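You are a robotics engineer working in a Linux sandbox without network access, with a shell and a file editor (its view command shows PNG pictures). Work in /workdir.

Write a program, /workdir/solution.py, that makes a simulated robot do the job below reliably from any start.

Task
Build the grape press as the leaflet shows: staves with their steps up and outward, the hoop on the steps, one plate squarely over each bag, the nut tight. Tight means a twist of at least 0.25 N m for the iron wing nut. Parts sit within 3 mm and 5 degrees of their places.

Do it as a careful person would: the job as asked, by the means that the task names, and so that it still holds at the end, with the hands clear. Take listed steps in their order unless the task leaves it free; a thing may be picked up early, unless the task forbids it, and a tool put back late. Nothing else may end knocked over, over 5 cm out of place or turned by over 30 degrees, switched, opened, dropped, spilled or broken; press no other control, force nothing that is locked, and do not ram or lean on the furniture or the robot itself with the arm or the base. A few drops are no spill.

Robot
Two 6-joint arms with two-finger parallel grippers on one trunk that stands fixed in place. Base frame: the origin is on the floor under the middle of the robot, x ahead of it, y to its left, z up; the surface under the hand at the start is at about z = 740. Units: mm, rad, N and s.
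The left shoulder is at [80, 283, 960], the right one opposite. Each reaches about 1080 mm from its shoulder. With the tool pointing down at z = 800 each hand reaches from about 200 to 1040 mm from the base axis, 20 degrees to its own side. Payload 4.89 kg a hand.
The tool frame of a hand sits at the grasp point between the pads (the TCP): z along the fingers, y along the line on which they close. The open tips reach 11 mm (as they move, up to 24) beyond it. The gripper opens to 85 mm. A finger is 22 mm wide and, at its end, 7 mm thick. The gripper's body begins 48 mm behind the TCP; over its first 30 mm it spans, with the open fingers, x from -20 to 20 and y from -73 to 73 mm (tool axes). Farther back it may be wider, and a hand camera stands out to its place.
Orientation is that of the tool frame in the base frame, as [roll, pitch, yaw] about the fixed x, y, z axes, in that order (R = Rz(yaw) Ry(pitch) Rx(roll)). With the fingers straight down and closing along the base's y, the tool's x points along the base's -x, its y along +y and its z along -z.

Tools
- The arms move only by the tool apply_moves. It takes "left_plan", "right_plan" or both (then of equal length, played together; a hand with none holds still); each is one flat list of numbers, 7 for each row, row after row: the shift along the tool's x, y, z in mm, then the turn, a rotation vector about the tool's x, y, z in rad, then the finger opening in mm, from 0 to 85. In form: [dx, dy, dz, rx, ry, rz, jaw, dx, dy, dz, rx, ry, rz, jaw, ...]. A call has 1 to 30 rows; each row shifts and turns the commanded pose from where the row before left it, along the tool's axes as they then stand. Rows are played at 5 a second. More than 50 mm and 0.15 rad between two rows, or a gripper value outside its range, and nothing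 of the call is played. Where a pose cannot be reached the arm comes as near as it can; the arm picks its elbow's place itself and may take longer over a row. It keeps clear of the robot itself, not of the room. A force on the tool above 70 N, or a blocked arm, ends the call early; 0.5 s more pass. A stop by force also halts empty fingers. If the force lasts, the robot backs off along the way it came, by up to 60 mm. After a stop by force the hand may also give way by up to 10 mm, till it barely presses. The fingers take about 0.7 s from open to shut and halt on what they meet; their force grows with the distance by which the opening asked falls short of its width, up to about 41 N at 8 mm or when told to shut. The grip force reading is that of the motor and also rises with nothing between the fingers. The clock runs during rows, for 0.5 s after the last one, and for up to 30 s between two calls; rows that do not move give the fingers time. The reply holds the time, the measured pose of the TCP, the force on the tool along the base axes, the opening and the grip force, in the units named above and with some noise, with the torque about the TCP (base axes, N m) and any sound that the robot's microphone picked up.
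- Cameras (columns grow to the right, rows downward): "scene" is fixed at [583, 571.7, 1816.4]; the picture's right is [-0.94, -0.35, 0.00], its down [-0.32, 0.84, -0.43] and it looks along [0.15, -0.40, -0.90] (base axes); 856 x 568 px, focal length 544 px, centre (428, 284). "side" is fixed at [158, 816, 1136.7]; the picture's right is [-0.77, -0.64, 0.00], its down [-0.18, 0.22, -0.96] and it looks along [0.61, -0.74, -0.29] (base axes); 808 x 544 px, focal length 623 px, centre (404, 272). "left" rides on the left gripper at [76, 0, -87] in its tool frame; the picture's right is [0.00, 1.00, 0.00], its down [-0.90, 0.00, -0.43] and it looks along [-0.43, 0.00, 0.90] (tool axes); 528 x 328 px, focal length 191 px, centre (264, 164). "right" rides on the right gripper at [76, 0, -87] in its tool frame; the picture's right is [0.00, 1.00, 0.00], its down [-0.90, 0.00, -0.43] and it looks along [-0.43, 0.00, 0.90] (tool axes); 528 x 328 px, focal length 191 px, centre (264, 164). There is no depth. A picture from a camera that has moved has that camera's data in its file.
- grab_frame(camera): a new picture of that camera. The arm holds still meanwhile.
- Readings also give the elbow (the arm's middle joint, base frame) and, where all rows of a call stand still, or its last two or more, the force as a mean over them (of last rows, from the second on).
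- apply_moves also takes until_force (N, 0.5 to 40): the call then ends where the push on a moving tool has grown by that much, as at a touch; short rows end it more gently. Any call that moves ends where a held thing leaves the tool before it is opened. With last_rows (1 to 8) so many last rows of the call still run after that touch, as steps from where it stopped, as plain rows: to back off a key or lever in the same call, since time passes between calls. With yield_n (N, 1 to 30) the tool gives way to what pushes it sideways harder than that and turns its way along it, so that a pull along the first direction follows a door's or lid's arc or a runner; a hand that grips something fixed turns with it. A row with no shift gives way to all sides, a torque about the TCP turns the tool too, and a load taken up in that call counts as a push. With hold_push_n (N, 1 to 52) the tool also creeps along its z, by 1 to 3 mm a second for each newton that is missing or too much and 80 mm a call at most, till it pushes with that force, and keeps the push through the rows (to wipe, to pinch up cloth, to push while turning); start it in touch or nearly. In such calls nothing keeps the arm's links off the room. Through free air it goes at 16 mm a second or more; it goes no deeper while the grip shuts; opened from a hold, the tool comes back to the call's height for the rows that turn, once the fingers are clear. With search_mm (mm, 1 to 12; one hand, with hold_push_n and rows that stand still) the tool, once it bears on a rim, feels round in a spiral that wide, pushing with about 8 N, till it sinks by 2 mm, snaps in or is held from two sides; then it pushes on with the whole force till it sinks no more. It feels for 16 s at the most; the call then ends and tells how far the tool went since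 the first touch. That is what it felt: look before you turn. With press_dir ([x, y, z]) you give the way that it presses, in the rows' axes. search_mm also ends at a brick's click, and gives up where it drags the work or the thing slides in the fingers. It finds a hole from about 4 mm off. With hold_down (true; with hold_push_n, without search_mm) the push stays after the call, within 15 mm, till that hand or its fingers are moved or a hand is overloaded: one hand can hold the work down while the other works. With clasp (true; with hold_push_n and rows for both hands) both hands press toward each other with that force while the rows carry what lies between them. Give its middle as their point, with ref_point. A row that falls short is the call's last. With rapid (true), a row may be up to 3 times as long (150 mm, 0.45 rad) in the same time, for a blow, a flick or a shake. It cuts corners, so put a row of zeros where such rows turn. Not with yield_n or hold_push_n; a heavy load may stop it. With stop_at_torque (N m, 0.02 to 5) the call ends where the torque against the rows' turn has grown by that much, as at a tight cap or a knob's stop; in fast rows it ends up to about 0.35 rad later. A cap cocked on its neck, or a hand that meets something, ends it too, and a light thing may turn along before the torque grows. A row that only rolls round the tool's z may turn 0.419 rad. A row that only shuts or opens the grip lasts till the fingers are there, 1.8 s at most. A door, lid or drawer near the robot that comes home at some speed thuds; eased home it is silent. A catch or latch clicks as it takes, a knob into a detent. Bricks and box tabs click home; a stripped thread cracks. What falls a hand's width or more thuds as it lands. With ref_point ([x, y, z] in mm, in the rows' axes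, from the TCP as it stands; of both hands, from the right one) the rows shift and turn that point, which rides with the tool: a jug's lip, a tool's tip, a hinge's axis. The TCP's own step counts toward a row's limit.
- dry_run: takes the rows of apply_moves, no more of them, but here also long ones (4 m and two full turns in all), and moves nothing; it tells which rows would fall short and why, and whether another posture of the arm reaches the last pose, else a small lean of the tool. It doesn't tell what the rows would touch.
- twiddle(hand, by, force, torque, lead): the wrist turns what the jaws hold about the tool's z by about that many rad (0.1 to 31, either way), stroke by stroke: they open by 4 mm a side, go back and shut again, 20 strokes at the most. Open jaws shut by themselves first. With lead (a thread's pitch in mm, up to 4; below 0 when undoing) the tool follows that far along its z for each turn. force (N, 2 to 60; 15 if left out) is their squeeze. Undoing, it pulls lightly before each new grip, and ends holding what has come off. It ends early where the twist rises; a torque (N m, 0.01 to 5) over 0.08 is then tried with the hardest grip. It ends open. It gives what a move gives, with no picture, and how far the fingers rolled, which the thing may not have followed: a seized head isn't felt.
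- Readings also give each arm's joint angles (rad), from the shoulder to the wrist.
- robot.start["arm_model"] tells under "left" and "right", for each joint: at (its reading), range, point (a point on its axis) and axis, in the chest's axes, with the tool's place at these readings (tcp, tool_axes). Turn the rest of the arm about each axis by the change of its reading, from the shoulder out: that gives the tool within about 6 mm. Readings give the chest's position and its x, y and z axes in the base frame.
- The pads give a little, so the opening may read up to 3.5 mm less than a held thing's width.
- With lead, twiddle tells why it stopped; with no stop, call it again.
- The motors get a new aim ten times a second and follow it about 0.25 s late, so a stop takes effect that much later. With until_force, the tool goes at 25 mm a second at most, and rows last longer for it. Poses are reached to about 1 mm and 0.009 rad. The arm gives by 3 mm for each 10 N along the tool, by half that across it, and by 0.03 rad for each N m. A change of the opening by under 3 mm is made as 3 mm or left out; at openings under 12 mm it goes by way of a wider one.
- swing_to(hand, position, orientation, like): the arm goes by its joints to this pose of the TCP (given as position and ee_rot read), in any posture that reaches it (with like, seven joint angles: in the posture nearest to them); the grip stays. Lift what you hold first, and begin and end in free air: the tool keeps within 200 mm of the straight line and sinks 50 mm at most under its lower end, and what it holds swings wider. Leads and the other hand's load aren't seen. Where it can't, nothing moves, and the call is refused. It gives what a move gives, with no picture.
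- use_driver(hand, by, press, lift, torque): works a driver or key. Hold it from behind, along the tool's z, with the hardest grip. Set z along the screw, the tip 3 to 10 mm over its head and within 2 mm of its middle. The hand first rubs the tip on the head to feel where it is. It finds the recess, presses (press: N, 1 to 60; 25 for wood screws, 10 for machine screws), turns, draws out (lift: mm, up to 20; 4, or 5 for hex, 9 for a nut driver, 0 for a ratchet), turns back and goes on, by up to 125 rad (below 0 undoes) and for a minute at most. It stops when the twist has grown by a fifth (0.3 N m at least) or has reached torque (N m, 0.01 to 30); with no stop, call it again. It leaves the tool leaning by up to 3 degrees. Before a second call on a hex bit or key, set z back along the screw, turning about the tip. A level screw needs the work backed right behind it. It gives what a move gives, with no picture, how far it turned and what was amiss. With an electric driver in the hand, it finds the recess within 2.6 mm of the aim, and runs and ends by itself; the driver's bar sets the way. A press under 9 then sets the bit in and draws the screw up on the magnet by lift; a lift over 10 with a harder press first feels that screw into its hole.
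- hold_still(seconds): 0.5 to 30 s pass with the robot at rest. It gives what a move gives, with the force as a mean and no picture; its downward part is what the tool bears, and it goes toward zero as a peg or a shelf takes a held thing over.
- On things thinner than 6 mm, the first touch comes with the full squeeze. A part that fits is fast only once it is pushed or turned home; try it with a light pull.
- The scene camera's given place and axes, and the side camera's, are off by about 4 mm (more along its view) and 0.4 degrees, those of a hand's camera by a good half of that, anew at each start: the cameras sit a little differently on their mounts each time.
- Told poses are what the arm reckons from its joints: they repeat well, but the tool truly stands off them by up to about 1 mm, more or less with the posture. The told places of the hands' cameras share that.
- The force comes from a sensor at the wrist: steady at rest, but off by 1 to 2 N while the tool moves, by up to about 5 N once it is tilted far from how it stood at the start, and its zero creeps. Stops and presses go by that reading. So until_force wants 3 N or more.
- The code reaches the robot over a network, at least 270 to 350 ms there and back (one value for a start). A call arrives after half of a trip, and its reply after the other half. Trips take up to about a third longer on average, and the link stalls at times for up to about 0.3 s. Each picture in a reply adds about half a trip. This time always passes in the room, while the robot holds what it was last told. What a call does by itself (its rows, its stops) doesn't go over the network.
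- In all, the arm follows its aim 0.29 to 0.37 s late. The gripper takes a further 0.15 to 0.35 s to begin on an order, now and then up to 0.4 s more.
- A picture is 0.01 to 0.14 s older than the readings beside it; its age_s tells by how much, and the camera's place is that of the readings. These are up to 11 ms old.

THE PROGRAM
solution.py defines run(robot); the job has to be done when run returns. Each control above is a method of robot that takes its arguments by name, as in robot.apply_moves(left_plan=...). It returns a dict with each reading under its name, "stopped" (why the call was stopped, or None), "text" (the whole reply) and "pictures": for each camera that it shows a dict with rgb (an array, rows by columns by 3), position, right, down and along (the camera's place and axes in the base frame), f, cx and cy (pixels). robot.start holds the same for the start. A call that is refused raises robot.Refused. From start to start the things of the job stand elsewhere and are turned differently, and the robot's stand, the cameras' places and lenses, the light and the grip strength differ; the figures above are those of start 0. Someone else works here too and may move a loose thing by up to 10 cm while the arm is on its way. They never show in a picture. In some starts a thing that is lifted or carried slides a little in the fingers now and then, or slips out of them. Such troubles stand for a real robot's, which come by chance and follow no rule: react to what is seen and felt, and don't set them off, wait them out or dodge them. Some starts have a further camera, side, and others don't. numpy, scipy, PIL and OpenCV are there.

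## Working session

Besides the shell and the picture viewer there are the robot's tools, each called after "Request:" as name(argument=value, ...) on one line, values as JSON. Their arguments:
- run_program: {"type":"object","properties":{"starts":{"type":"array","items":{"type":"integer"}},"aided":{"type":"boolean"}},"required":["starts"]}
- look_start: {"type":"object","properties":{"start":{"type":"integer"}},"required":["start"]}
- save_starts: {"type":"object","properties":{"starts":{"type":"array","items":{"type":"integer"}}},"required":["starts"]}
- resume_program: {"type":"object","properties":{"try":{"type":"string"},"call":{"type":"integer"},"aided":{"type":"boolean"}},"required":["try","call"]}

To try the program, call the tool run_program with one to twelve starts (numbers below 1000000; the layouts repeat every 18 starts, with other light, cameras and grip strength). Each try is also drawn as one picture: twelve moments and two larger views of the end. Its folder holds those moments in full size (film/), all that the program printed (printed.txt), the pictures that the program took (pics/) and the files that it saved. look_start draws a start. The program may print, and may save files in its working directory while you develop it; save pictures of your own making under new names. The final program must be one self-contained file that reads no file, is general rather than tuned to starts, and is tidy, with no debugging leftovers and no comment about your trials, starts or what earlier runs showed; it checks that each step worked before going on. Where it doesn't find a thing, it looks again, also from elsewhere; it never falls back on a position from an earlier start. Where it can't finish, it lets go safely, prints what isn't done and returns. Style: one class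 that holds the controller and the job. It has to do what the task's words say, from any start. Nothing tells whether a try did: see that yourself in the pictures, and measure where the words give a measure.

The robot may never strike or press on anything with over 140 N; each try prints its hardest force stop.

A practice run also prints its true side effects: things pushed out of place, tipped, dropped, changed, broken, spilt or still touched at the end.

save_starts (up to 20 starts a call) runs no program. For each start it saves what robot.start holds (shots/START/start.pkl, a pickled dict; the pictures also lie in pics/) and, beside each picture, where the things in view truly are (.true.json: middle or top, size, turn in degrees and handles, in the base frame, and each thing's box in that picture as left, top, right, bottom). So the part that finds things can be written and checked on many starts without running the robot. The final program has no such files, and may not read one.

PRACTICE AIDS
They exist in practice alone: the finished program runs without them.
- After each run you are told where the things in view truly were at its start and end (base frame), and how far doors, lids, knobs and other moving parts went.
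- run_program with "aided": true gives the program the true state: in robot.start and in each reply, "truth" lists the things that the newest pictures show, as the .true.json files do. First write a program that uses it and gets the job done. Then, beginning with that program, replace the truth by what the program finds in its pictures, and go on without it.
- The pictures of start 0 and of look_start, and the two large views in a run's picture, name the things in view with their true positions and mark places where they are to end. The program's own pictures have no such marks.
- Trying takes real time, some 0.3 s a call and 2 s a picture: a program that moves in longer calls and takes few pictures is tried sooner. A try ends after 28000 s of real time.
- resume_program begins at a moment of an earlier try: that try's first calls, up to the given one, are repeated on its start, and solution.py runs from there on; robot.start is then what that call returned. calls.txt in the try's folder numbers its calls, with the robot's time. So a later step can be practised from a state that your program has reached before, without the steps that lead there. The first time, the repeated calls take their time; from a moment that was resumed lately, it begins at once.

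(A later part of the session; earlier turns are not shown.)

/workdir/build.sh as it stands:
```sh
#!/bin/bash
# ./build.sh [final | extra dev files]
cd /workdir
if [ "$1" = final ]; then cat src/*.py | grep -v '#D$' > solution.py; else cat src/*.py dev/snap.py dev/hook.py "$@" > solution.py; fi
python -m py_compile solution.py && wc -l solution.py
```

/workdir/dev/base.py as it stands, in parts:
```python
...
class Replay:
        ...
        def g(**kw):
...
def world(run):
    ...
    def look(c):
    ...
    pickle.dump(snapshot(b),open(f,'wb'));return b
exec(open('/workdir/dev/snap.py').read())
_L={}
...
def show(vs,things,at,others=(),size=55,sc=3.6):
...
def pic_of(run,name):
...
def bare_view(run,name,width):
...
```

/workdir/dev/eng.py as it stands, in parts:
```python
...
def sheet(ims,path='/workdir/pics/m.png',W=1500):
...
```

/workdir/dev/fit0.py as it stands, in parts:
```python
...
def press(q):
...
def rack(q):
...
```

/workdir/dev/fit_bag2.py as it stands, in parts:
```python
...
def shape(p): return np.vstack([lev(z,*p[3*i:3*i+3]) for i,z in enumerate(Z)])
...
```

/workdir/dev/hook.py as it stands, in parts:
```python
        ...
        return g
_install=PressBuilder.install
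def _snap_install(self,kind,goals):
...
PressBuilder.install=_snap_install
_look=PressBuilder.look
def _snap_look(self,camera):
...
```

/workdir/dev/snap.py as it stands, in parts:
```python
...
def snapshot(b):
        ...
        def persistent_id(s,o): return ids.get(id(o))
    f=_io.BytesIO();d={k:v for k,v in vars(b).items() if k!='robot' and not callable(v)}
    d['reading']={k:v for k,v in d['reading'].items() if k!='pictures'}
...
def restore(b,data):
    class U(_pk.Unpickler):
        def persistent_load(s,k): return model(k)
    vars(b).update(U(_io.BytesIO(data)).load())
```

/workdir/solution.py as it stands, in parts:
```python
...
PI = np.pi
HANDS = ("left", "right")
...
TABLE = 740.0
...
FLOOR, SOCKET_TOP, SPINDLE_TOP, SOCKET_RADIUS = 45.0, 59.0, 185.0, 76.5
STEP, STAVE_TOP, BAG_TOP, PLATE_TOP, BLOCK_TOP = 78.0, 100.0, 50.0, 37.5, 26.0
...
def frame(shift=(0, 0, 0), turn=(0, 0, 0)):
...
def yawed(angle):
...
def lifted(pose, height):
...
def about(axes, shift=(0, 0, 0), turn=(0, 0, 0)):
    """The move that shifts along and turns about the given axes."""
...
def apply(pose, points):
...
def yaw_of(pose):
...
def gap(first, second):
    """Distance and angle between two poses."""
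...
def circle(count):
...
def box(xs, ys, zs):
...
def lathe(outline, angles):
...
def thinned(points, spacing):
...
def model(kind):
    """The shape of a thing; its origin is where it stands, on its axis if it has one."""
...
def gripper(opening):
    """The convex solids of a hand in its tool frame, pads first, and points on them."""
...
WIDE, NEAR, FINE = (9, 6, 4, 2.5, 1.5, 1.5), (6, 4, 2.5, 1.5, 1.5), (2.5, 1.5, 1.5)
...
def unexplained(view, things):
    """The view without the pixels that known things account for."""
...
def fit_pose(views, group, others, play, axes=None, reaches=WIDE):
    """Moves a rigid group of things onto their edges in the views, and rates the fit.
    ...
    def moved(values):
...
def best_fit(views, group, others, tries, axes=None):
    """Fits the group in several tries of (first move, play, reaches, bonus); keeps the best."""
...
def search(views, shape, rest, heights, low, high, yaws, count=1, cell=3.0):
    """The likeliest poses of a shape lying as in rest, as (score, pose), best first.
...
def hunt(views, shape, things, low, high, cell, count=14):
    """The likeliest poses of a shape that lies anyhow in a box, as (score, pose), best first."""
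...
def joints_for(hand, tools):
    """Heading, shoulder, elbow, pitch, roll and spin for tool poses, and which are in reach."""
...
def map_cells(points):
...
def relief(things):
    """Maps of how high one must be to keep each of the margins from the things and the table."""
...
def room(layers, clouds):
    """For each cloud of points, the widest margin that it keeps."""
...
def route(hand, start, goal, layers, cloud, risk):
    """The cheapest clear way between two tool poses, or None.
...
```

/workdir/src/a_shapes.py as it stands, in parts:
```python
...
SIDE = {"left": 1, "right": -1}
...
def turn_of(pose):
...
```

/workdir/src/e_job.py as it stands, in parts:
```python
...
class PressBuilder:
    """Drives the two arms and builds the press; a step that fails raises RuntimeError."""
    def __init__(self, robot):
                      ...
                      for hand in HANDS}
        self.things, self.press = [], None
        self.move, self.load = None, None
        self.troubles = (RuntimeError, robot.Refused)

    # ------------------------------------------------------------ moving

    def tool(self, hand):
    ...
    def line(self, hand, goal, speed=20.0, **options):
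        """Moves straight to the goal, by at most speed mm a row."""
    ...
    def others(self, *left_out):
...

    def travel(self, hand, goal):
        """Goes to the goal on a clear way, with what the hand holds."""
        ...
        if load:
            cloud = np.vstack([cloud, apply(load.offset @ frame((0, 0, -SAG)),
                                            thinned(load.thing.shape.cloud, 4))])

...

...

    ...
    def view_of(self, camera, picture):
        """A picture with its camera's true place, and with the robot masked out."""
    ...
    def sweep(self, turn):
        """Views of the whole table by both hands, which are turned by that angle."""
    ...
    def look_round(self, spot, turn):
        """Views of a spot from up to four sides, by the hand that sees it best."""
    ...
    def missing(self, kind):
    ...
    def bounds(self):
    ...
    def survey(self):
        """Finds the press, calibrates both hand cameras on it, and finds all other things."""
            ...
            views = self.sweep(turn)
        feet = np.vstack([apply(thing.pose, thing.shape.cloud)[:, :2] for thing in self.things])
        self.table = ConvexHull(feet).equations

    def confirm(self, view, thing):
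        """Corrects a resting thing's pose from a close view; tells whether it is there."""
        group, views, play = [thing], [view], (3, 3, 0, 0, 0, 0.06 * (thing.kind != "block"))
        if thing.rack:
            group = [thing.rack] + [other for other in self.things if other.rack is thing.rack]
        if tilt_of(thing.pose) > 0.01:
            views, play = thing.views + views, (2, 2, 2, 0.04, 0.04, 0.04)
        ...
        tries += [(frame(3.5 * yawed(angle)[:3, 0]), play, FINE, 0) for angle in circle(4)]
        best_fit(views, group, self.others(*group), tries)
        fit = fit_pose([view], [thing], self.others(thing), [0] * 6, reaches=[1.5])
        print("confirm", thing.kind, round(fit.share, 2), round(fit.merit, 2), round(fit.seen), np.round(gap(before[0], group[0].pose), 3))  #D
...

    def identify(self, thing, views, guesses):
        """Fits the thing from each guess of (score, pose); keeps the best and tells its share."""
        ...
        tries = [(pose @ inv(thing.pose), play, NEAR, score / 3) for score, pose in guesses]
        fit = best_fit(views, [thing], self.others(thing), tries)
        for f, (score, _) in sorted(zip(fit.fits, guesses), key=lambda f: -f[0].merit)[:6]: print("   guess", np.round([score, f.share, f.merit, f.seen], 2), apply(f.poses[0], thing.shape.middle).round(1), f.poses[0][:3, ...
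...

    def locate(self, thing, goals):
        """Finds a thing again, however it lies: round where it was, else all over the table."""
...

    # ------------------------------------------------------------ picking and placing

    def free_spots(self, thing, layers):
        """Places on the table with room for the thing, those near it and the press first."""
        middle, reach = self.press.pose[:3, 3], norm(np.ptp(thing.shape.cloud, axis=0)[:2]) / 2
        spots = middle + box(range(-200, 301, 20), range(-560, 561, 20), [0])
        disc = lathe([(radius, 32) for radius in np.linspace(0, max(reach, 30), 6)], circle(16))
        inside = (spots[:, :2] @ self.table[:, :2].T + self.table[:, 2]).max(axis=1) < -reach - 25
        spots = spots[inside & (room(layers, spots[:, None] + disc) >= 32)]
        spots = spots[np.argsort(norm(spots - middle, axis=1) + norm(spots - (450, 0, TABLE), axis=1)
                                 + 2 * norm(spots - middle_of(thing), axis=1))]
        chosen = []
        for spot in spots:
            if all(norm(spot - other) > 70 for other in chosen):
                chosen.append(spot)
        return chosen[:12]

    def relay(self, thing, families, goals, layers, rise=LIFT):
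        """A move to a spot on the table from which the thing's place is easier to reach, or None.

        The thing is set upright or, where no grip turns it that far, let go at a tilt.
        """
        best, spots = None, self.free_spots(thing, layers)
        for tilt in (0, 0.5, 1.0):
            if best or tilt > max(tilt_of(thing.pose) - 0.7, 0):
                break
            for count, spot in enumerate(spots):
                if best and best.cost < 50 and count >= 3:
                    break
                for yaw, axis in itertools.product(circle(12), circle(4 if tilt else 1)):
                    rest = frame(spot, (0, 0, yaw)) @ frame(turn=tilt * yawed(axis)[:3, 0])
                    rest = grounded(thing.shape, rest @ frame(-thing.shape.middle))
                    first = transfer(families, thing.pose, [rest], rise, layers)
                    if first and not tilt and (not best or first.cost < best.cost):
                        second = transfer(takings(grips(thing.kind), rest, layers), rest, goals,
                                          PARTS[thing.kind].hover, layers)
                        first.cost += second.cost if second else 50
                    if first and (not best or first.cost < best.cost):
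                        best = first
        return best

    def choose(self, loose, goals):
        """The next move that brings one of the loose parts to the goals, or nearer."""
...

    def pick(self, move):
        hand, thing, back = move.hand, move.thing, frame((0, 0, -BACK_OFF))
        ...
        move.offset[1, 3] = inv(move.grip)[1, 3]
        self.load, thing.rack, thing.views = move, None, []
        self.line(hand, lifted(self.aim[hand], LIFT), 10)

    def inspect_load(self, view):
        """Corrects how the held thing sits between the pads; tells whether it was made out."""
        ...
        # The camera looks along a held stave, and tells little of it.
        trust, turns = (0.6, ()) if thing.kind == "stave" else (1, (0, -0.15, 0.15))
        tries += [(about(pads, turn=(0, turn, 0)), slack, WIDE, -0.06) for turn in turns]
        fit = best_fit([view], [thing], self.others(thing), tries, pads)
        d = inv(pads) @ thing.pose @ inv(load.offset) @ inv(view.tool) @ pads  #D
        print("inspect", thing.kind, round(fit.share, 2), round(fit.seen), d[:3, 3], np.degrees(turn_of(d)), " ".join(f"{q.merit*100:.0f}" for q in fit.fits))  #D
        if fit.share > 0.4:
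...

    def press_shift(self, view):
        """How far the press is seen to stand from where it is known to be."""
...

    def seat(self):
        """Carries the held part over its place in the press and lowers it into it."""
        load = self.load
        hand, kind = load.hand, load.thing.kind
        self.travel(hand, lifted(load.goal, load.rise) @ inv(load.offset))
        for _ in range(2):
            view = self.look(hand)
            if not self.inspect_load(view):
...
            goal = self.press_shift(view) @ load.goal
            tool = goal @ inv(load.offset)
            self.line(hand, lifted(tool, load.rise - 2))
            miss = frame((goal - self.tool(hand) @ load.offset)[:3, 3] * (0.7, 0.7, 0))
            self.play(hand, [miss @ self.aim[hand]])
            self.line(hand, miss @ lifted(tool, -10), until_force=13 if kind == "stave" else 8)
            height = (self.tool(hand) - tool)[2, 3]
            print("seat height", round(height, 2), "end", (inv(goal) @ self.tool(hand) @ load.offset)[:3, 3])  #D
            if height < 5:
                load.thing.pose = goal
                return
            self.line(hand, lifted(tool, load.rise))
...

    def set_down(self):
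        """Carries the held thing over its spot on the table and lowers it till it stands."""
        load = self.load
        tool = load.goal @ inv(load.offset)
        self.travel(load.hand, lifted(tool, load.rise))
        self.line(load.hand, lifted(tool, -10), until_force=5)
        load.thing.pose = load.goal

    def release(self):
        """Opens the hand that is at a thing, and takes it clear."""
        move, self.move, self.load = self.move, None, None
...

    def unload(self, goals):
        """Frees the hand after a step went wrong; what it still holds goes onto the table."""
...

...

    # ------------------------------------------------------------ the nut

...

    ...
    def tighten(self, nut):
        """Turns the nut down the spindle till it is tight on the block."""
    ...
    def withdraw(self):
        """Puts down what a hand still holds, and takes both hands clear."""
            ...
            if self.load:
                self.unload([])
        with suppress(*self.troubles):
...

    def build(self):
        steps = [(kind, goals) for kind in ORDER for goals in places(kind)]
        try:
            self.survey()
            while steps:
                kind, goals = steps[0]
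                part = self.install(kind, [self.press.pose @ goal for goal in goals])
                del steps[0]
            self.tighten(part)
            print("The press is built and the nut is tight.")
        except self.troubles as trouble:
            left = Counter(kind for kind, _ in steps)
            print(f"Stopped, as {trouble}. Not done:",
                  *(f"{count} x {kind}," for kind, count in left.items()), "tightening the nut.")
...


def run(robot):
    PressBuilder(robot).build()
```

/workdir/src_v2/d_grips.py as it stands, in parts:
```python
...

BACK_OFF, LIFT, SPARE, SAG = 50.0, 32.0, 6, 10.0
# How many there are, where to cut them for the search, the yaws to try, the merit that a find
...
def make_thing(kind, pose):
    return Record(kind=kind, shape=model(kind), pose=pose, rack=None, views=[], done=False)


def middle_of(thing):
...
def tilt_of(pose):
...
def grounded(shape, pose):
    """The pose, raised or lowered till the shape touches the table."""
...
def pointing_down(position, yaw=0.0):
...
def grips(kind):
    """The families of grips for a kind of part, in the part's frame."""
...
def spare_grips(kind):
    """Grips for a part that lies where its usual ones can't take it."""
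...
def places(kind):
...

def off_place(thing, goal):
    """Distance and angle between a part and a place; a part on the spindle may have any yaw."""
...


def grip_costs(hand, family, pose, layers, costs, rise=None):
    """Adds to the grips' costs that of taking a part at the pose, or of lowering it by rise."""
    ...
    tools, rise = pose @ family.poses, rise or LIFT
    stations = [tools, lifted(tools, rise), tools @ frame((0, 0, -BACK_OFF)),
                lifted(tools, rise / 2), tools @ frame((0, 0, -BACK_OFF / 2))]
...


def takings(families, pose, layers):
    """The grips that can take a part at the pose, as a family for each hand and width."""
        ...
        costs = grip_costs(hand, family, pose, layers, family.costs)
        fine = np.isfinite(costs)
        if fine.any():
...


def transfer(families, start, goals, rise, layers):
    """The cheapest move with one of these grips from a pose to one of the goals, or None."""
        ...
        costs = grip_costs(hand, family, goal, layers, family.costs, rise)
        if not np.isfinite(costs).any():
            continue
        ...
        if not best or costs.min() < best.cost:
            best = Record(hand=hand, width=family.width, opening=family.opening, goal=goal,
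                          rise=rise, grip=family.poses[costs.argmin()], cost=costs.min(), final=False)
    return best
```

```bash
cd /workdir && cp solution.py /workdir/dev/solution_018.py && python - <<'E'
def edit(p):
    global s,path
    path=p;s=open(p).read()
def save(): open(path,'w').write(s)
def rep(a,b,n=1):
    global s
    assert s.count(a)>=1,a
    s=s.replace(a,b) if n==0 else s.replace(a,b,n)
def between(a,b,new):
    global s
    i=s.index(a);j=s.index(b,i);s=s[:i]+new+s[j:]
edit('src/d_grips.py')
between('BACK_OFF, LIFT, SPARE, SAG','ORDER =','''BACK_OFF, LIFT, SPARE = 50.0, 32.0, 6
# How many there are, where to cut them for the search, the yaws to try, the merit that a find
# needs, and how much lower a part may hang when it has slid in the fingers.
PARTS = {
    "leaflet": Record(count=1, cuts=(4,), yaws=np.arange(-0.7, 0.71, 0.035), merit=0.95),
    "jug": Record(count=1, cuts=(40, 120), yaws=(0,), merit=0.7),
    "rack": Record(count=2, cuts=(19,), yaws=circle(120)[:60], merit=1.2),
    "block": Record(count=1, cuts=(10, 24), yaws=(0,), merit=1.0, sag=12),
    "plate": Record(count=2, cuts=(11, 35), yaws=circle(48), merit=1.1, sag=14),
    "bag": Record(count=2, cuts=(8, 42), yaws=circle(48), merit=1.27, sag=12),
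    "hoop": Record(count=1, cuts=(3, 13), yaws=circle(72)[:36], merit=1.0, sag=90),
    "nut": Record(count=1, cuts=(10, 20), yaws=circle(48)[:24], merit=1.08, sag=12),
    "stave": Record(count=0, sag=12),
}
''')
rep('''    return Record(kind=kind, shape=model(kind), pose=pose, rack=None, views=[], done=False)''',
'''    return Record(kind=kind, shape=model(kind), pose=pose, home=pose, rack=None, place=None,
                  lost=False, astray=False, views=[])''')
between('def off_place','def grip_costs','''def sits_at(thing, goal, tolerance):
    """Whether a part is that near to a place; a part on the spindle may have any yaw."""
    off = middle_of(thing) - apply(goal, thing.shape.middle)
    angle = tilt_of(thing.pose) if thing.kind in ("block", "nut") else gap(thing.pose, goal)[1]
    if norm(off) < 20: print("off place", thing.kind, off, round(np.degrees(angle), 1))  #D
    return norm(off * (1, 1, 0.6)) < tolerance and angle < 0.028 * tolerance


def headroom(thing, pose, layers):
    """How high over a pose the part has to be to hang free, even if it slides."""
    points = apply(pose, thing.shape.cloud)
    return max((layers[2][map_cells(points)] - points[:, 2]).max() + PARTS[thing.kind].sag + 1, LIFT)


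''')
between('def grip_costs','    stations = [','''def grip_costs(hand, family, pose, rise, layers, spare=0):
    """Adds to the grips' costs that of working at a part's pose and up to rise over it."""
    cloud, costs = gripper(min(family.opening + spare, 85)).cloud, family.costs
    tools = pose @ family.poses
''')
between('def takings','        fine = np.isfinite(costs)','''def takings(families, thing, pose, layers):
    """The grips that can take a part at the pose, as a family for each hand and width."""
    found, rise = [], headroom(thing, pose, layers)
    for hand, family in itertools.product(HANDS, families):
        costs = grip_costs(hand, family, pose, rise, layers, SPARE)
''')
between('def transfer','        if not np.isfinite(costs).any()','''def transfer(families, thing, start, goals, layers):
    """The cheapest move with one of these grips from a pose to one of the goals, or None."""
    best = None
    for family, goal in itertools.product(families, goals):
        hand, rise = family.hand, headroom(thing, goal, layers)
        costs = grip_costs(hand, family, goal, rise, layers)
''')
rep('''            best = Record(hand=hand, width=family.width, opening=family.opening, goal=goal,
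                          rise=rise, grip=family.poses[costs.argmin()], cost=costs.min(), final=False)''',
'''            best = Record(hand=hand, width=family.width, opening=family.opening, thing=thing,
                          goal=goal, rise=rise, grip=family.poses[costs.argmin()],
                          cost=costs.min(), final=False)''')
save()

edit('src/e_job.py')
rep('''        self.things, self.press = [], None
''','''        self.things, self.press, self.places, self.shaken = [], None, [], False
''')
rep('''            self.load = None
            raise RuntimeError(f"the {load.thing.kind} slipped out of the fingers")''',
'''            self.load = None
            points = apply(load.thing.pose, load.thing.shape.cloud)
            fall = points[:, 2] - relief(self.others(load.thing))[0][map_cells(points)]
            load.thing.pose = lifted(load.thing.pose, -max(fall.min(), 0))
            raise RuntimeError(f"the {load.thing.kind} slipped out of the fingers")''')
rep('''    def travel(self, hand, goal):''','''    def known(self, *left_out):
        return [thing for thing in self.others(*left_out) if not thing.lost]

    def travel(self, hand, goal):''')
rep('''            cloud = np.vstack([cloud, apply(load.offset @ frame((0, 0, -SAG)),
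                                            thinned(load.thing.shape.cloud, 4))])''',
'''            sunk = inv(goal) @ lifted(goal, -PARTS[load.thing.kind].sag) @ load.offset
            held = thinned(load.thing.shape.cloud, 4)
            cloud = np.vstack([cloud, apply(load.offset, held[::2]), apply(sunk, held)])''')
rep('''        self.table = ConvexHull(feet).equations
''','''        self.table = ConvexHull(feet).equations
        self.places = [Record(kind=kind, goals=[self.press.pose @ goal for goal in goals])
                       for kind in ORDER for goals in places(kind)]
''')
rep('''        best_fit(views, group, self.others(*group), tries)
        fit = fit_pose([view], [thing], self.others(thing), [0] * 6, reaches=[1.5])''','''        best_fit(views, group, self.known(*group), tries)
        fit = fit_pose([view], [thing], self.known(thing), [0] * 6, reaches=[1.5])''')
rep('''            group = [thing.rack] + [other for other in self.things if other.rack is thing.rack]
''','''            group = self.with_staves(thing.rack)
''')
rep('''    def confirm(self, view, thing):''','''    def with_staves(self, rack):
        return [rack] + [thing for thing in self.things if thing.rack is rack]

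    def confirm(self, view, thing):''')
rep('fit = best_fit(views, [thing], self.others(thing), tries)','fit = best_fit(views, [thing], self.known(thing), tries)')
between('    def locate(self, thing, goals):','    # ------------------------------------------------------------ picking','''    def follow_rack(self, rack, views):
        """Finds a rack again, with the staves in it, where it may have been moved."""
        group, part, play = self.with_staves(rack), PARTS["rack"], (8, 8, 0, 0, 0, 0.15)
        rest = [unexplained(view, self.known(*group)) for view in views]
        found = search(rest, rack.shape, np.eye(4), part.cuts, rack.pose[:2, 3] - 280,
                       rack.pose[:2, 3] + 280, part.yaws, 2)
        tries = [(pose @ yawed(turn) @ inv(rack.pose), play, WIDE, 0)
                 for _, pose in found for turn in (0, PI)]
        best_fit(views, group, self.known(*group), tries + [(np.eye(4), play, FINE, 0.03)])

    def locate(self, thing):
        """Finds a thing again, however it lies: round where it was, else all over the table."""
        for turn in np.arange(4) * 0.6 + self.chance.uniform(-0.4, 0.4):
            spot = middle_of(thing)
            spot[2] = min(relief(self.known())[2][map_cells(spot)] + 10, TABLE + 130)
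            views = self.look_round(spot, turn)
            if thing.rack:
                self.follow_rack(thing.rack, views)
                spot, thing.rack = middle_of(thing), None
            hints = [thing.pose] + [goal for place in self.open_places(thing.kind)
                                    for goal in place.goals[:2] if gap(goal, thing.pose)[0] < 60]
            low, high = (*(spot[:2] - 180), TABLE), (*(spot[:2] + 180), TABLE + 220)
            guesses = hunt(views, thing.shape, self.known(), low, high, 2.5)
            share = self.identify(thing, views, guesses + [(0.5, pose) for pose in hints])
            print("locate", thing.kind, round(share, 2), middle_of(thing), thing.pose[:3, 2], thing.pose[:3, 0], "spot", spot)  #D
            if share > 0.5 and norm((middle_of(thing) - spot)[:2]) < 110:
                thing.views, thing.lost, thing.astray = views, False, True
                self.note_place(thing, 2.4)
                return
            if share < 0.4:
                thing.pose = grounded(thing.shape, hints[0])
                views, (low, high) = self.sweep(turn - 0.5), self.bounds()
                self.identify(thing, views, hunt(views, thing.shape, self.known(),
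                                                 (*low, TABLE), (*high, TABLE + 130), 4.0))
        raise RuntimeError(f"the {thing.kind} is nowhere to be seen")

    def review(self):
        """Looks whether the staves in the press still stand as they should."""
        staves = [thing for thing in self.things if thing.kind == "stave" and thing.place]
        views = staves and self.look_round(self.press.pose[:3, 3] + (0, 0, 100), PI / 4)
        for stave in staves:
            goal = stave.pose
            tries = [(np.eye(4), (0.5, 0.5, 0.3, 0.005, 0.01, 0.01), FINE, 0.08)]
            tries += [(about(goal, (0, 0, 3), (aside, out, 0)), (2, 2, 2, 0.05, 0.05, 0.05), NEAR, 0)
                      for aside in (-0.1, 0, 0.1) for out in (-0.12, 0, 0.1, 0.2, 0.35)]
            fit = best_fit(views, [stave], self.known(stave), tries, goal)
            print("review", round(fit.share, 2), round(fit.seen), np.round([fit.fits[0].share, fit.fits[0].merit, fit.merit], 2), np.round(gap(goal, stave.pose), 3))  #D
            if fit.share > 0.35 and sits_at(stave, goal, 3.0):
                stave.pose = goal
            else:
                stave.place, stave.lost = None, True
        self.shaken = False

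''')
rep('''        self.troubles = (RuntimeError, robot.Refused)
''','''        self.troubles, self.chance = (RuntimeError, robot.Refused), np.random.default_rng(0)
''')
between('    def free_spots','    def pick(self, move):','''    def free_spots(self, thing, layers):
        """Spots on the table with room for the thing, those near it and the press first."""
        middle, outline = self.press.pose[:3, 3], thing.shape.cloud - thing.shape.middle
        reach = max(norm(outline[:, :2], axis=1).max(), 30)
        spots = middle + box(range(-200, 301, 20), range(-560, 561, 20), [0])
        disc = lathe([(radius, 32) for radius in np.linspace(0, reach, 6)], circle(16))
        inside = (spots[:, :2] @ self.table[:, :2].T + self.table[:, 2]).max(axis=1) < -reach - 25
        spots = spots[inside & (room(layers, spots[:, None] + disc) >= 32)]
        spots = spots[np.argsort(norm(spots - middle, axis=1) + norm(spots - (450, 0, TABLE), axis=1)
                                 + 2 * norm(spots - middle_of(thing), axis=1))]
        chosen = []
        for spot in spots:
            if all(norm(spot - other) > 70 for other in chosen):
                chosen.append(spot)
        return chosen[:12] + [apply(thing.home, thing.shape.middle * (1, 1, 0))]

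    def relay(self, thing, families, layers):
        """A move to a spot on the table from which the thing's place is easier to reach, or None.

        The thing is set upright or, where no grip turns it that far, let go at a tilt.
        """
        best, spots = None, self.free_spots(thing, layers)
        goals = self.open_places(thing.kind)[0].goals
        for tilt in (0, 0.5, 1.0):
            if best or tilt > max(tilt_of(thing.pose) - 0.7, 0):
                break
            for count, spot in enumerate(spots):
                if best and best.cost < 50 and count >= 3:
                    break
                for yaw, axis in itertools.product(circle(12), circle(4 if tilt else 1)):
                    rest = (frame(spot, (0, 0, yaw + yaw_of(thing.home)))
                            @ frame(turn=tilt * yawed(axis)[:3, 0]))
                    rest = grounded(thing.shape, rest @ frame(-thing.shape.middle))
                    under = layers[2][map_cells(apply(rest, thing.shape.cloud))]
                    first = under.max() < TABLE + 7 and transfer(families, thing, thing.pose,
                                                                 [rest], layers)
                    if first and not tilt and (not best or first.cost < best.cost):
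                        second = transfer(takings(grips(thing.kind), thing, rest, layers), thing,
                                          rest, goals, layers)
                        first.cost += second.cost if second else 50
                    if first and (not best or first.cost < best.cost):
                        best = first
        return best

    def choose(self, place):
        """The next move towards filling a place: parts that are in its way come off first."""
        later = ORDER[ORDER.index(place.kind) + 1:]
        in_way = [thing for thing in self.things if thing.kind in later and thing.pose[2, 3] > TABLE + FLOOR
                  and norm((middle_of(thing) - self.press.pose[:3, 3])[:2]) < 110]
        loose = [thing for thing in self.things if thing.kind == place.kind and not thing.place]
        loose.sort(key=lambda thing: (not thing.astray, gap(thing.pose, place.goals[0])[0]))
        if in_way:
            loose = [max(in_way, key=lambda thing: middle_of(thing)[2])]
            loose[0].place = None
        for batch in [[thing] for thing in loose if thing.astray] or [loose]:
            moves = []
            for thing in () if in_way else batch:
                if len(moves) < 3 and tilt_of(thing.pose) < 0.35:
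                    layers = relief(self.others(thing))
                    move = transfer(takings(grips(thing.kind), thing, thing.pose, layers), thing,
                                    thing.pose, place.goals, layers)
                    if move:
                        move.final = True
                        moves.append(move)
            if moves:
                return min(moves, key=lambda move: move.cost)
            for thing in batch:
                layers = relief(self.others(thing))
                families = takings(grips(thing.kind) + spare_grips(thing.kind), thing, thing.pose, layers)
                move = families and self.relay(thing, families, layers)
                if move:
                    return move
        loose[0].lost = True
        raise RuntimeError(f"no grip takes the {loose[0].kind} any further")

    def hoist(self):
        """Lifts the load straight up till it hangs free."""
        hand, thing = self.load.hand, self.load.thing
        rise = headroom(thing, thing.pose, relief(self.others(thing)))
        self.line(hand, lifted(self.aim[hand], LIFT), 10)
        if rise > LIFT + 2:
            self.line(hand, lifted(self.aim[hand], rise - LIFT))

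''')
rep('''        self.load, thing.rack, thing.views = move, None, []
        self.line(hand, lifted(self.aim[hand], LIFT), 10)
''','''        self.load, thing.rack, thing.views, thing.astray = move, None, [], True
        self.hoist()
''')
rep('''(1, (0, -0.15, 0.15))''','''(1, np.arange(-8, 9) * 0.08)''')
rep('''        tries += [(about(pads, turn=(0, turn, 0)), slack, WIDE, -0.06) for turn in turns]
        fit = best_fit([view], [thing], self.others(thing), tries, pads)''','''        tries += [(about(pads, (0, 0, drop), (0, turn, 0)), slack, NEAR, -0.06)
                  for turn in turns for drop in (0, 6)]
        fit = best_fit([view], [thing], self.known(thing), tries, pads)''')
rep('''" ".join(f"{q.merit*100:.0f}" for q in fit.fits))''','''" ".join(f"{q.merit*100:.0f}" for q in fit.fits[:6]), round(max(q.merit for q in fit.fits[-7:]), 2))''')
between('    def seat(self):','    def set_down(self):','''    def seat(self):
        """Carries the held part over its place in the press and lowers it into it."""
        load = self.load
        hand, kind = load.hand, load.thing.kind
        low = 29 if kind == "hoop" else load.rise - 2
        for _ in range(4):
            over = lifted(load.goal, load.rise) @ inv(load.offset)
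            if not joints_for(hand, [over, lifted(over, -load.rise)])[1].all():
                break
            if gap(self.aim[hand], over)[0] > 4 or gap(self.aim[hand], over)[1] > 0.05:
                self.travel(hand, over)
            view, before = self.look(hand), load.offset
            if not self.inspect_load(view):
                raise RuntimeError(f"the {kind} has slid in the fingers")
            if gap(before, load.offset)[1] > 0.06:
                continue
            goal = self.press_shift(view) @ load.goal
            tool = goal @ inv(load.offset)
            self.line(hand, lifted(tool, low), 30)
            miss = frame((goal - self.tool(hand) @ load.offset)[:3, 3] * (0.7, 0.7, 0))
            self.play(hand, [miss @ self.aim[hand]])
            self.line(hand, miss @ lifted(tool, -10), until_force=13 if kind == "stave" else 8)
            height = (self.tool(hand) - tool)[2, 3]
            print("seat height", round(height, 2), "end", (inv(goal) @ self.tool(hand) @ load.offset)[:3, 3])  #D
            if height < 5:
                load.thing.pose = goal
                return
            self.line(hand, lifted(tool, load.rise))
            if kind == "hoop":
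                break
        raise RuntimeError(f"the {kind} does not go into its place")

''')
between('    def unload(self, goals):','    # ------------------------------------------------------------ the nut','''    def unload(self):
        """Frees the hand after a step went wrong; what it still holds goes onto the table."""
        load = self.load
        if load:
            layers = relief(self.others(load.thing))
            if headroom(load.thing, load.thing.pose, layers) > LIFT:
                self.hoist()
            held = Record(hand=load.hand, width=load.width, opening=load.opening,
                          poses=np.array([inv(load.offset)]), costs=np.zeros(1))
            way = self.relay(load.thing, [held], layers)
            if not way:
                raise RuntimeError(f"there is no place to put the {load.thing.kind} down")
            load.goal, load.rise = way.goal, way.rise + 20
            self.set_down()
        self.release()

    def carry_out(self, move):
        """Makes a move; the thing counts as lost till it is seen where it was meant to go."""
        thing = move.thing
        print("MOVE", thing.kind, move.hand, thing.pose[:3, 3], move.goal[:3, 3], "w", move.width, "grip", move.grip[:3, 3], move.grip[:3, 2], "cam", move.grip[:3, 0], "cost", round(move.cost, 2), round(move.rise), move.final)  #D
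        thing.lost, last = True, len(self.open_places("stave")) == 1
        self.pick(move)
        if move.final:
            self.seat()
        else:
            self.set_down()
        self.release()
        self.shaken = last or thing.kind == "hoop"
        if self.confirm(self.look(move.hand), thing):
            thing.lost = move.final and not self.note_place(thing, 1.9)

    def open_places(self, *kinds):
        return [place for place in self.places if place.kind in kinds
                and all(thing.place is not place for thing in self.things)]

    def note_place(self, thing, tolerance):
        """Tells whether a part sits in an open place, and notes it."""
        for place in self.open_places(thing.kind):
            for goal in place.goals:
                if sits_at(thing, goal, tolerance):
                    thing.place = place
                    if thing.kind == "stave":
                        thing.pose = goal
                    return True
        return False

    def assemble(self):
        """Fills the places in their order, and mends what goes wrong on the way."""
        fewest, patience = np.inf, 0
        while True:
            left = self.open_places(*ORDER)
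            if len(left) < fewest:
                fewest, patience = len(left), 30
            patience -= 1
            if patience < 0:
                raise RuntimeError("the work makes no headway")
            lost = [thing for thing in self.things if thing.lost]
            try:
                if self.move:
                    self.shaken = True
                    self.unload()
                elif lost:
                    self.locate(max(lost, key=lambda thing: ORDER.index(thing.kind)))
                elif self.shaken and self.open_places("stave", "hoop", "plate")[1:]:
                    self.review()
                elif left:
                    self.carry_out(self.choose(left[0]))
                else:
                    return
            except self.troubles as trouble:
                print(f"Trying again, as {trouble}.")
                patience -= 1

''')
rep('self.unload([])','self.unload()')
between('    def build(self):','\n\ndef run(robot)','''    def build(self):
        try:
            self.survey()
            self.assemble()
            self.tighten(next(thing for thing in self.things if thing.kind == "nut"))
            print("The press is built and the nut is tight.")
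        except self.troubles as trouble:
            left = Counter(place.kind for place in self.open_places(*ORDER))
            print(f"Stopped, as {trouble}. Not done:",
                  *(f"placing {count} x {kind}," for kind, count in left.items()),
                  "tightening the nut." if self.places else "the whole job.")
        self.withdraw()
''')
rep('''        feet = np.vstack(''','''        unseen = [kind for kind in ("rack", *ORDER) if self.missing(kind) > 0]
        if unseen:
            raise RuntimeError(f"no {unseen[0]} is to be seen")
        feet = np.vstack(''')
save()

edit('dev/hook.py')
between('_install=PressBuilder.install','_look=PressBuilder.look','''_choose=PressBuilder.choose
def _snap_choose(self,place):
    n=self.robot.n;open(f'state_{n:04d}.pkl','wb').write(snapshot(self));print('==== STEP',place.kind,'after call',n)
    return _choose(self,place)
PressBuilder.choose=_snap_choose
''')
save()
edit('dev/snap.py')
rep("if k!='robot' and not callable(v)}","if k not in('robot','troubles') and not callable(v)}")
rep("    vars(b).update(U(_io.BytesIO(data)).load())","""    vars(b).update(U(_io.BytesIO(data)).load())
    for t in b.things:
        for k,v in dict(home=t.pose,place=None,lost=False,astray=False).items(): vars(t).setdefault(k,v)
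    vars(b).setdefault('chance',np.random.default_rng(0));vars(b).setdefault('shaken',False)
    if not vars(b).get('places'): b.places=[Record(kind=k,goals=[b.press.pose@g for g in gs]) for k in ORDER for gs in places(k)]""")
save()
E
cat > dev/t_plan.py <<'E'
exec(open('/workdir/dev/base.py').read())
for run in sys.argv[1:]:
    t0=time.time();b=world(run);print(run,len(b.things),f'{time.time()-t0:.0f}s');rises={}
    for place in b.places:
        t0=time.time()
        for _ in range(3):
            m=b.choose(place);g=m.grip;t=m.thing;L=relief(b.others(t));up=headroom(t,t.pose,L)
            rises.setdefault(t.kind,set()).add((round(up),round(m.rise)))
            off=inv(g);cloud=np.vstack([gripper(m.width).cloud,apply(inv(m.goal@g)@lifted(m.goal@g,-PARTS[t.kind].sag)@off,thinned(t.shape.cloud,4))])
            legs=route(m.hand,lifted(t.pose@g,up),lifted(m.goal@g,m.rise),L,cloud,lambda t:np.zeros(1))
            if m.cost>4.5 or _ or not m.final or not legs or t.kind=='hoop': print('  ',t.kind,m.hand,t.pose[:2,3].round(),m.goal[:2,3].round(),'w',m.width,g[:3,3].round(),g[:3,2],f'{m.cost:.2f} {time.time()-t0:.1f}s','' if m.final else 'RELAY','NO ROUTE' if not legs else len(legs))
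            t.pose=m.goal;t.rack=None;t.astray=True
            if m.final: t.place=place;break
    print('  ',rises)
    hoop=[t for t in b.things if t.kind=='hoop'][0]
    for t in b.things:
        if t.kind in('plate','block','nut'): t.place=None;t.pose=t.home
    st=[t for t in b.things if t.kind=='stave'][0];st.place=None
    t0=time.time();m=b.choose(b.open_places(*ORDER)[0]);print('   off:',m.thing.kind,m.hand,m.width,m.goal[:3,3],m.cost,f'{time.time()-t0:.1f}s')
E
./build.sh; ls dev/cache*; python dev/t_plan.py $(ls dev/cache_* | sed 's/dev.cache_//;s/.pkl//' | head -4)
```

```text
1731 solution.py
dev/cache_007_start0.pkl
dev/cache_008_start1.pkl
dev/cache_008_start11.pkl
dev/cache_008_start13.pkl
dev/cache_008_start16.pkl
dev/cache_008_start5.pkl
dev/cache_008_start6.pkl
dev/cache_008_start9.pkl
007_start0 25 1s
   hoop left [768. 419.] [750.  -1.] w 5 [  0. 100.  27.] [-0.   -0.21 -0.98] 1.67 0.3s  2
   {'bag': {(32, 32)}, 'stave': {(70, 54), (34, 32), (34, 54), (34, 47), (70, 52)}, 'hoop': {(96, 118)}, 'plate': {(32, 110)}, 'block': {(32, 71)}, 'nut': {(32, 32)}}
   off: hoop left 5 [767.87 419.33 740.  ] 3.573487082293842 0.7s
008_start1 25 0s
   stave left [979. 195.] [920. 340.] w 28 [ 9.  0. 57.] [-0.71  0.   -0.71] 1.83 0.7s RELAY 2
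   stave left [920. 340.] [726. 120.] w 8 [ -3.  -0. 104.] [ 0.  0. -1.] 0.37 1.0s  2
   hoop left [851. 477.] [800. 100.] w 5 [   0. -100.   27.] [-0.    0.21 -0.98] 1.67 0.2s  2
   {'bag': {(32, 32)}, 'stave': {(34, 58), (34, 32), (34, 54), (34, 44), (32, 54), (34, 56)}, 'hoop': {(96, 118)}, 'plate': {(32, 110)}, 'block': {(32, 71)}, 'nut': {(32, 32)}}
   off: hoop left 5 [851.49 477.12 740.  ] 3.3694536126266392 0.7s
008_start11 25 0s
   hoop left [814. 320.] [799. -50.] w 5 [  0. 100.  27.] [-0.   -0.21 -0.98] 1.66 0.3s  3
   plate right [ 991. -436.] [ 868. -403.] w 79 [30.  0. 33.] [ 0.5   0.   -0.87] 4.49 1.4s RELAY 2
   plate right [ 868. -403.] [799. -50.] w 16 [ 34. -23.  52.] [-0.    0.21 -0.98] 2.70 1.7s  2
   {'bag': {(32, 32)}, 'stave': {(34, 32), (34, 56), (34, 52)}, 'hoop': {(96, 118)}, 'plate': {(32, 110), (32, 32)}, 'block': {(32, 71)}, 'nut': {(32, 32)}}
   off: hoop left 5 [814.46 320.45 740.  ] 3.5639738593908143 0.8s
008_start13 25 0s
   hoop left [663. 411.] [650.  50.] w 5 [   0. -100.   27.] [-0.    0.21 -0.98] 1.64 0.3s  3
   {'bag': {(32, 32)}, 'stave': {(34, 54), (34, 44), (34, 56), (34, 32)}, 'hoop': {(96, 118)}, 'plate': {(32, 110)}, 'block': {(32, 71)}, 'nut': {(32, 32)}}
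   off: hoop right 5 [729.72 349.56 740.  ] 3.106265888523409 1.4s
```

```bash
cd /workdir && python - <<'E'
exec(open('/workdir/dev/ed.py').read()) if __import__('os').path.exists('/workdir/dev/ed.py') else None
open('/workdir/dev/ed.py','w').write('''
def edit(p):
    global s,path
    path='/workdir/'+p;s=open(path).read()
def save(): open(path,'w').write(s)
def rep(a,b,n=1):
    global s
    assert s.count(a)>=1,a
    s=s.replace(a,b) if n==0 else s.replace(a,b,n)
def between(a,b,new):
    global s
    i=s.index(a);j=s.index(b,i);s=s[:i]+new+s[j:]
''')
exec(open('/workdir/dev/ed.py').read())
edit('src/d_grips.py')
rep('''def headroom(thing, pose, layers):''','''def headroom(thing, pose, layers, least=LIFT):''')
rep('''    return max((layers[2][map_cells(points)] - points[:, 2]).max() + PARTS[thing.kind].sag + 1, LIFT)''',
'''    depth = (layers[1][map_cells(points)] - points[:, 2]).max()
    return max(depth + PARTS[thing.kind].sag + 4, least)''')
save()
edit('src/e_job.py')
rep('if headroom(load.thing, load.thing.pose, layers) > LIFT:','if headroom(load.thing, load.thing.pose, layers, 0) > 5:')
save()
E
cat >> dev/base.py <<'E'
def from_pics(run):
    "controller after the survey, from picture files alone; b.pic(name,width) gives a view"
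    names=[os.path.basename(f)[:-4] for f in sorted(glob.glob(f'/workdir/runs/{run}/pics/*.png'),key=lambda f:int(os.path.basename(f).split('_')[0]))]
    st=dict(pictures={n[4:]:pic_of(run,n) for n in names if n[:3]=='000'})
    def put(d,h,tool,w): d[h+'_position']=tool[:3,3];d[h+'_ee_rot']=Rotation.from_matrix(tool[:3,:3]).as_euler('xyz');d[h+'_gripper_width']=w
    for h in HANDS: put(st,h,bare_view(run,'000_'+h,85).tool,85)
    b=PressBuilder(Record(start=st,Refused=KeyError));todo=[n for n in names if n[:3]!='000']
    def pic(name,w=85):
        c=name.split('_')[1]
        for h in HANDS: put(b.reading,h,bare_view(run,name,85).tool if h==c else pointing_down((430,480*SIDE[h],TABLE+370)),w if h==c else 85)
        return b.view_of(c,pic_of(run,name))
    f=f'/workdir/dev/pcache_{run}.pkl'
    if os.path.exists(f): restore(b,pickle.load(open(f,'rb')))
    else:
        b.travel=lambda *a:None;b.look=lambda c:pic(todo.pop(0));b.survey();del b.travel,b.look;pickle.dump(snapshot(b),open(f,'wb'))
    b.pic=pic;return b
def fill(b,*kinds):
    for p in b.open_places(*kinds):
        t=[t for t in b.things if t.kind==p.kind and not t.place][0];t.place=p;t.pose=p.goals[0];t.rack=None
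E
cat > /tmp/b.py <<'E'
exec(open('/workdir/dev/base.py').read())
b=from_pics('018_start35');fill(b,'bag','stave','hoop')
vs=[b.pic(f'{n}_left') for n in (367,369,371,373)]
b.look_round=lambda *a:vs
t0=time.time();b.review();print(time.time()-t0)
st=[t for t in b.things if t.kind=='stave']
for t in st:
    if t.lost: print(middle_of(t),np.degrees(tilt_of(t.pose)))
for t in st:
    if t.lost: t0=time.time();b.locate(t);print(time.time()-t0)
sheet(show(vs,st,b.press.pose[:3,3]+(0,0,100),b.others(*st),size=75,sc=4.8))
E
python /tmp/b.py 2>&1 | grep -v '^find\|^off place'
```

```text
calibrated left 0.79 [700.12  50.32] -0.0006478771749704961
calibrated right 0.82 [698.06  49.51] 6.876817694774808e-05
review 0.83 219 [0.83 0.94 0.94] [1.26 0.01]
review 0.89 259 [0.43 0.48 0.86] [5.3  0.19]
review 0.75 249 [0.75 0.91 0.91] [1.04 0.01]
review 0.82 306 [0.29 0.38 0.78] [4.88 0.17]
review 0.76 244 [0.76 0.84 0.84] [1.07 0.01]
review 0.8 295 [0.26 0.38 0.83] [4.67 0.18]
review 0.79 216 [0.79 0.88 0.88] [1.74 0.01]
review 0.75 236 [0.75 0.88 0.88] [1.53 0.01]
review 0.83 285 [0.83 0.89 0.89] [1.6  0.01]
review 0.8 264 [0.8  0.88 0.88] [1.45 0.01]
review 0.71 238 [0.71 0.84 0.84] [1.   0.02]
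review 0.81 240 [0.81 0.89 0.89] [1.13 0.02]
13.414026498794556
[781.45  72.43 839.32] 10.978745477753728
[759.69 110.04 838.96] 9.989295780645168
[722.95 131.15 838.67] 10.199244490832847
   guess [  0.5    0.86   1.01 285.32] [781.5  72.5 839.5] [0.18 0.05 0.98] [ 0.95  0.25 -0.19]
   guess [  0.56   0.43   0.62 353.65] [748.  119.6 841.9] [-0.39  0.47  0.79] [ 0.67  0.74 -0.11]
   guess [  0.5    0.4    0.61 313.21] [753.5 106.7 834.2] [-0.08  0.12  0.99] [ 0.64  0.76 -0.04]
   guess [  0.56   0.41   0.61 359.4 ] [747.  119.6 841.9] [-0.39  0.45  0.8 ] [ 0.63  0.76 -0.12]
   guess [  0.57   0.42   0.6  384.22] [743.7 122.  840.6] [-0.54  0.54  0.65] [ 0.62  0.78 -0.13]
   guess [  0.57   0.43   0.6  386.59] [746.3 119.8 845.4] [-0.44  0.48  0.76] [ 0.59  0.79 -0.16]
locate stave 0.86 [781.54  72.49 839.52] [0.18 0.05 0.98] [ 0.95  0.25 -0.19] spot [781.45  72.43 870.  ]
2.2233169078826904
   guess [  0.5    0.8    0.94 330.34] [759.7 110.  839. ] [0.13 0.11 0.99] [ 0.69  0.71 -0.17]
   guess [  0.5    0.4    0.61 294.79] [753.3 107.  834.5] [-0.08  0.11  0.99] [ 0.65  0.76 -0.04]
   guess [  0.52   0.43   0.6  342.58] [744.6 120.2 838.5] [ 0.53 -0.41 -0.74] [ 0.51  0.85 -0.11]
   guess [  0.53   0.42   0.59 336.07] [735.  118.4 837.4] [ 0.32 -0.4  -0.86] [-0.44 -0.87  0.24]
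   guess [  0.52   0.41   0.59 316.44] [729.8 123.5 834.5] [ 0.15 -0.29 -0.95] [-0.38 -0.9   0.21]
   guess [  0.54   0.41   0.58 352.27] [743.5 118.  839.8] [ 0.45 -0.41 -0.79] [-0.39 -0.89  0.24]
locate stave 0.8 [759.75 110.02 839.05] [0.13 0.11 0.99] [ 0.69  0.71 -0.17] spot [759.69 110.04 870.  ]
2.356672525405884
   guess [  0.5    0.83   1.01 272.69] [723.  131.1 838.7] [0.07 0.16 0.98] [ 0.24  0.96 -0.18]
   guess [ 0.58  0.4   0.81 60.14] [838.2 264.3 942.4] [-0.31 -0.83  0.46] [0.08 0.47 0.88]
   guess [ 0.58  0.39  0.8  60.18] [838.1 264.1 942.5] [-0.32 -0.83  0.46] [0.08 0.46 0.88]
   guess [ 0.58  0.39  0.8  60.05] [837.8 262.9 942.8] [-0.32 -0.83  0.46] [0.07 0.47 0.88]
   guess [ 0.57  0.39  0.8  60.24] [837.1 261.6 943.2] [-0.31 -0.83  0.46] [0.08 0.46 0.88]
   guess [ 0.57  0.38  0.79 59.95] [837.6 261.8 943.2] [-0.32 -0.83  0.46] [0.08 0.46 0.88]
locate stave 0.83 [722.97 131.1  838.7 ] [0.07 0.16 0.98] [ 0.24  0.96 -0.18] spot [722.95 131.15 870.  ]
1.5050311088562012
```

View /workdir/pics/m.png

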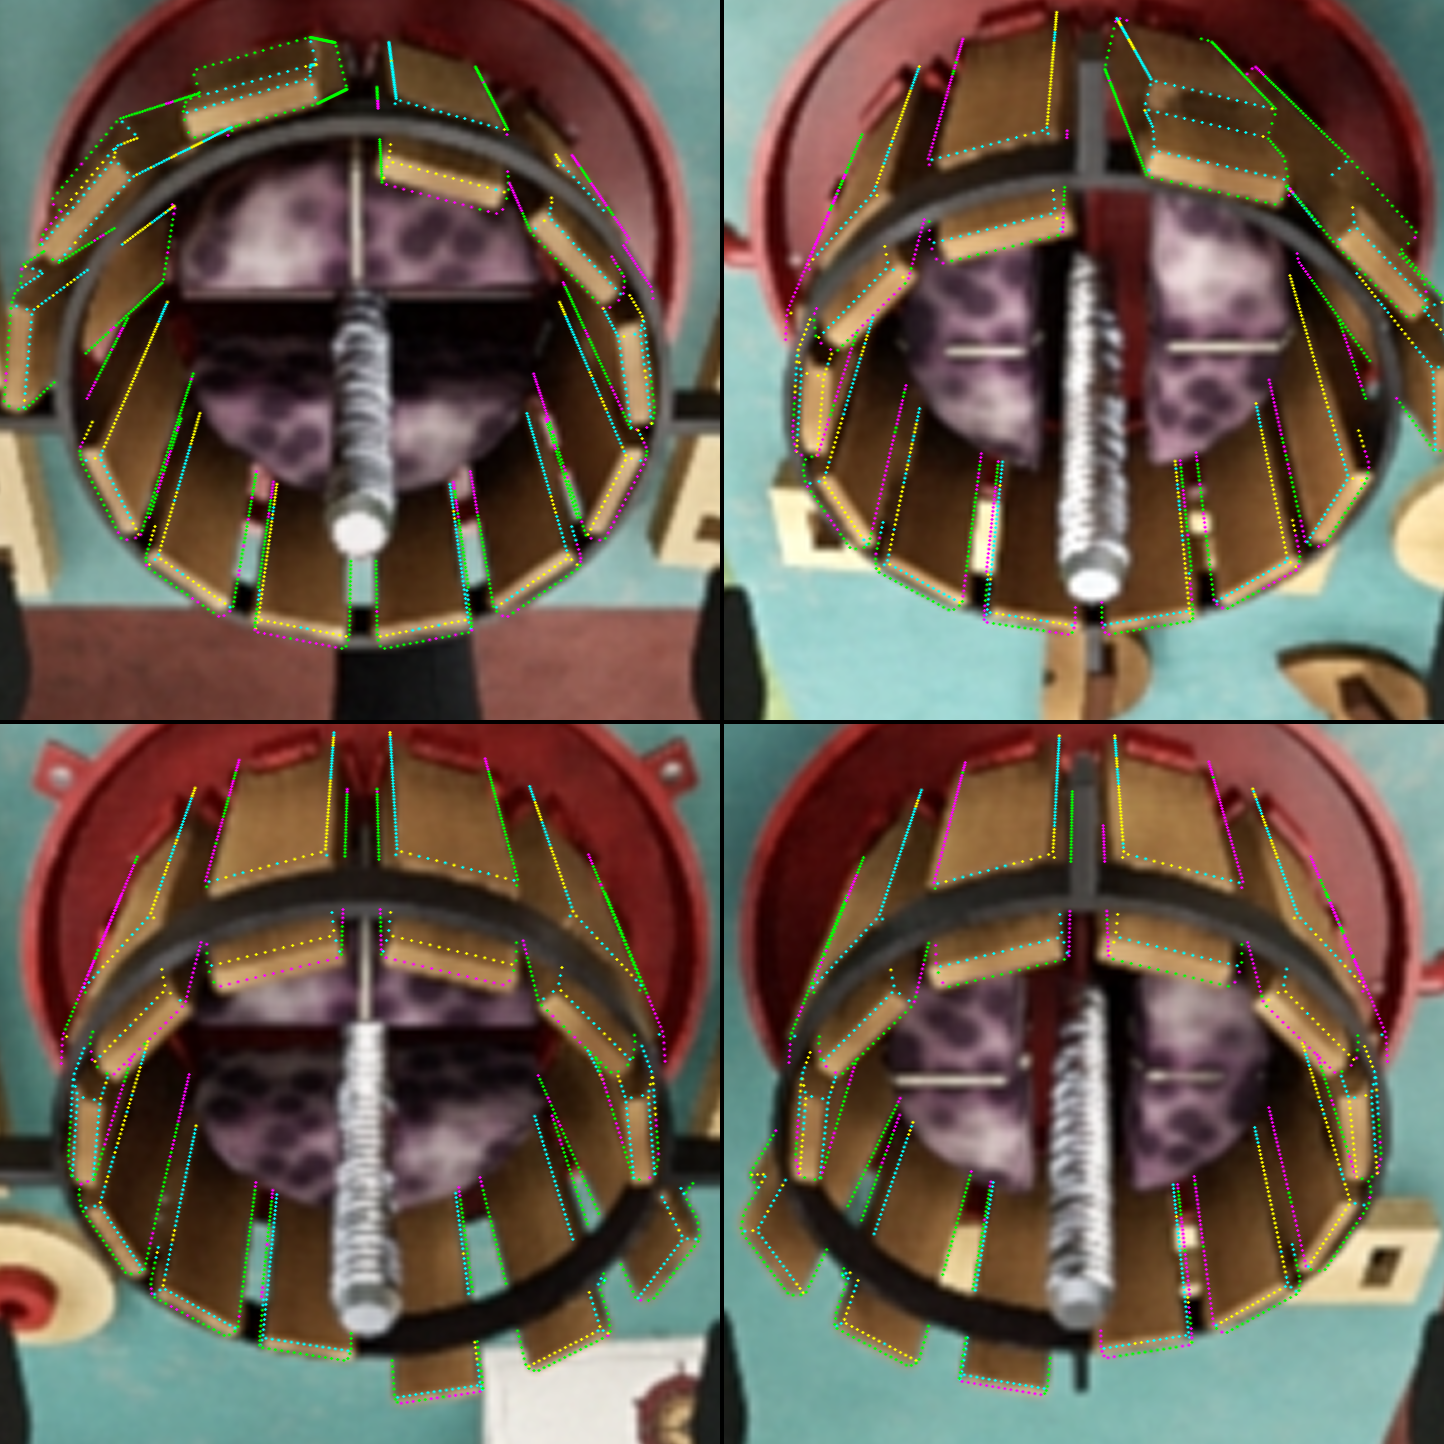

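```bash
cd /workdir && for d in runs/0{08,11,16,17}*; do echo $(basename $d) $(grep -h '^calibrated' $d/printed.txt | cut -c12-40 | sed 's/\].*/]/'); done; cat > /tmp/b.py <<'E'
exec(open('/workdir/dev/base.py').read())
for r in ('018_start35','018_start18','018_start19','018_start20'):
    b=from_pics(r);print(r,{h:(b.press_for[h][:2,3],b.camera_error[h][:3,3],np.degrees(turn_of(b.camera_error[h]))) for h in HANDS})
E
python /tmp/b.py | grep ^018
```

```text
008_start1
008_start11
008_start13
008_start16
008_start2
008_start5
008_start6
008_start9
011_start0
011_start16
011_start2
011_start9
016_start3 left (0.7813438598332081, 149 right (0.8493859980272427, 15
016_start4 left (0.8069062865395739, 149 right (0.8223927071091001, 14
016_start7 left (0.7923353682401703, 149 right (0.7746550858428354, 14
016_start8 left (0.8167640433825738, 149 right (0.8409206767069677, 14
017_start10 left 0.79 [649.49 49.79] right 0.76 [649.86 49.37]
017_start12 left 0.75 [700.69 -0.43] right 0.82 [700.19 0.1 ]
017_start14 left 0.69 [699.98 99.8 ] right 0.79 [699.2 99.2]
017_start15 left 0.71 [700.69 51.15] right 0.81 [700.43 49.19]
018_start35 {'left': (array([700.12,  50.32]), array([ 0.41, -1.05,  6.17]), array([ 0.18, -0.09, -0.09])), 'right': (array([698.06,  49.51]), array([-0.57, -0.69,  1.14]), array([ 0.07, -0.02, -0.22]))}
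018_start18 {'left': (array([749.36,  -0.58]), array([-2.09, -2.74, -0.38]), array([0.01, 0.07, 0.01])), 'right': (array([750.45,  -2.13]), array([ 0.82, -2.49, -1.63]), array([0.23, 0.1 , 0.08]))}
018_start19 {'left': (array([799.95,  99.74]), array([ 0.72, -0.22,  3.51]), array([ 0.12, -0.07,  0.05])), 'right': (array([798.97, 101.21]), array([-0.06,  2.3 ,  4.79]), array([0.27, 0.15, 0.3 ]))}
018_start20 {'left': (array([650.13, 100.2 ]), array([-0.11,  0.31, -0.9 ]), array([ 0.15, -0.07, -0.01])), 'right': (array([650.53,  98.96]), array([ 2.98, -0.65,  3.94]), array([0.06, 0.35, 0.11]))}
```

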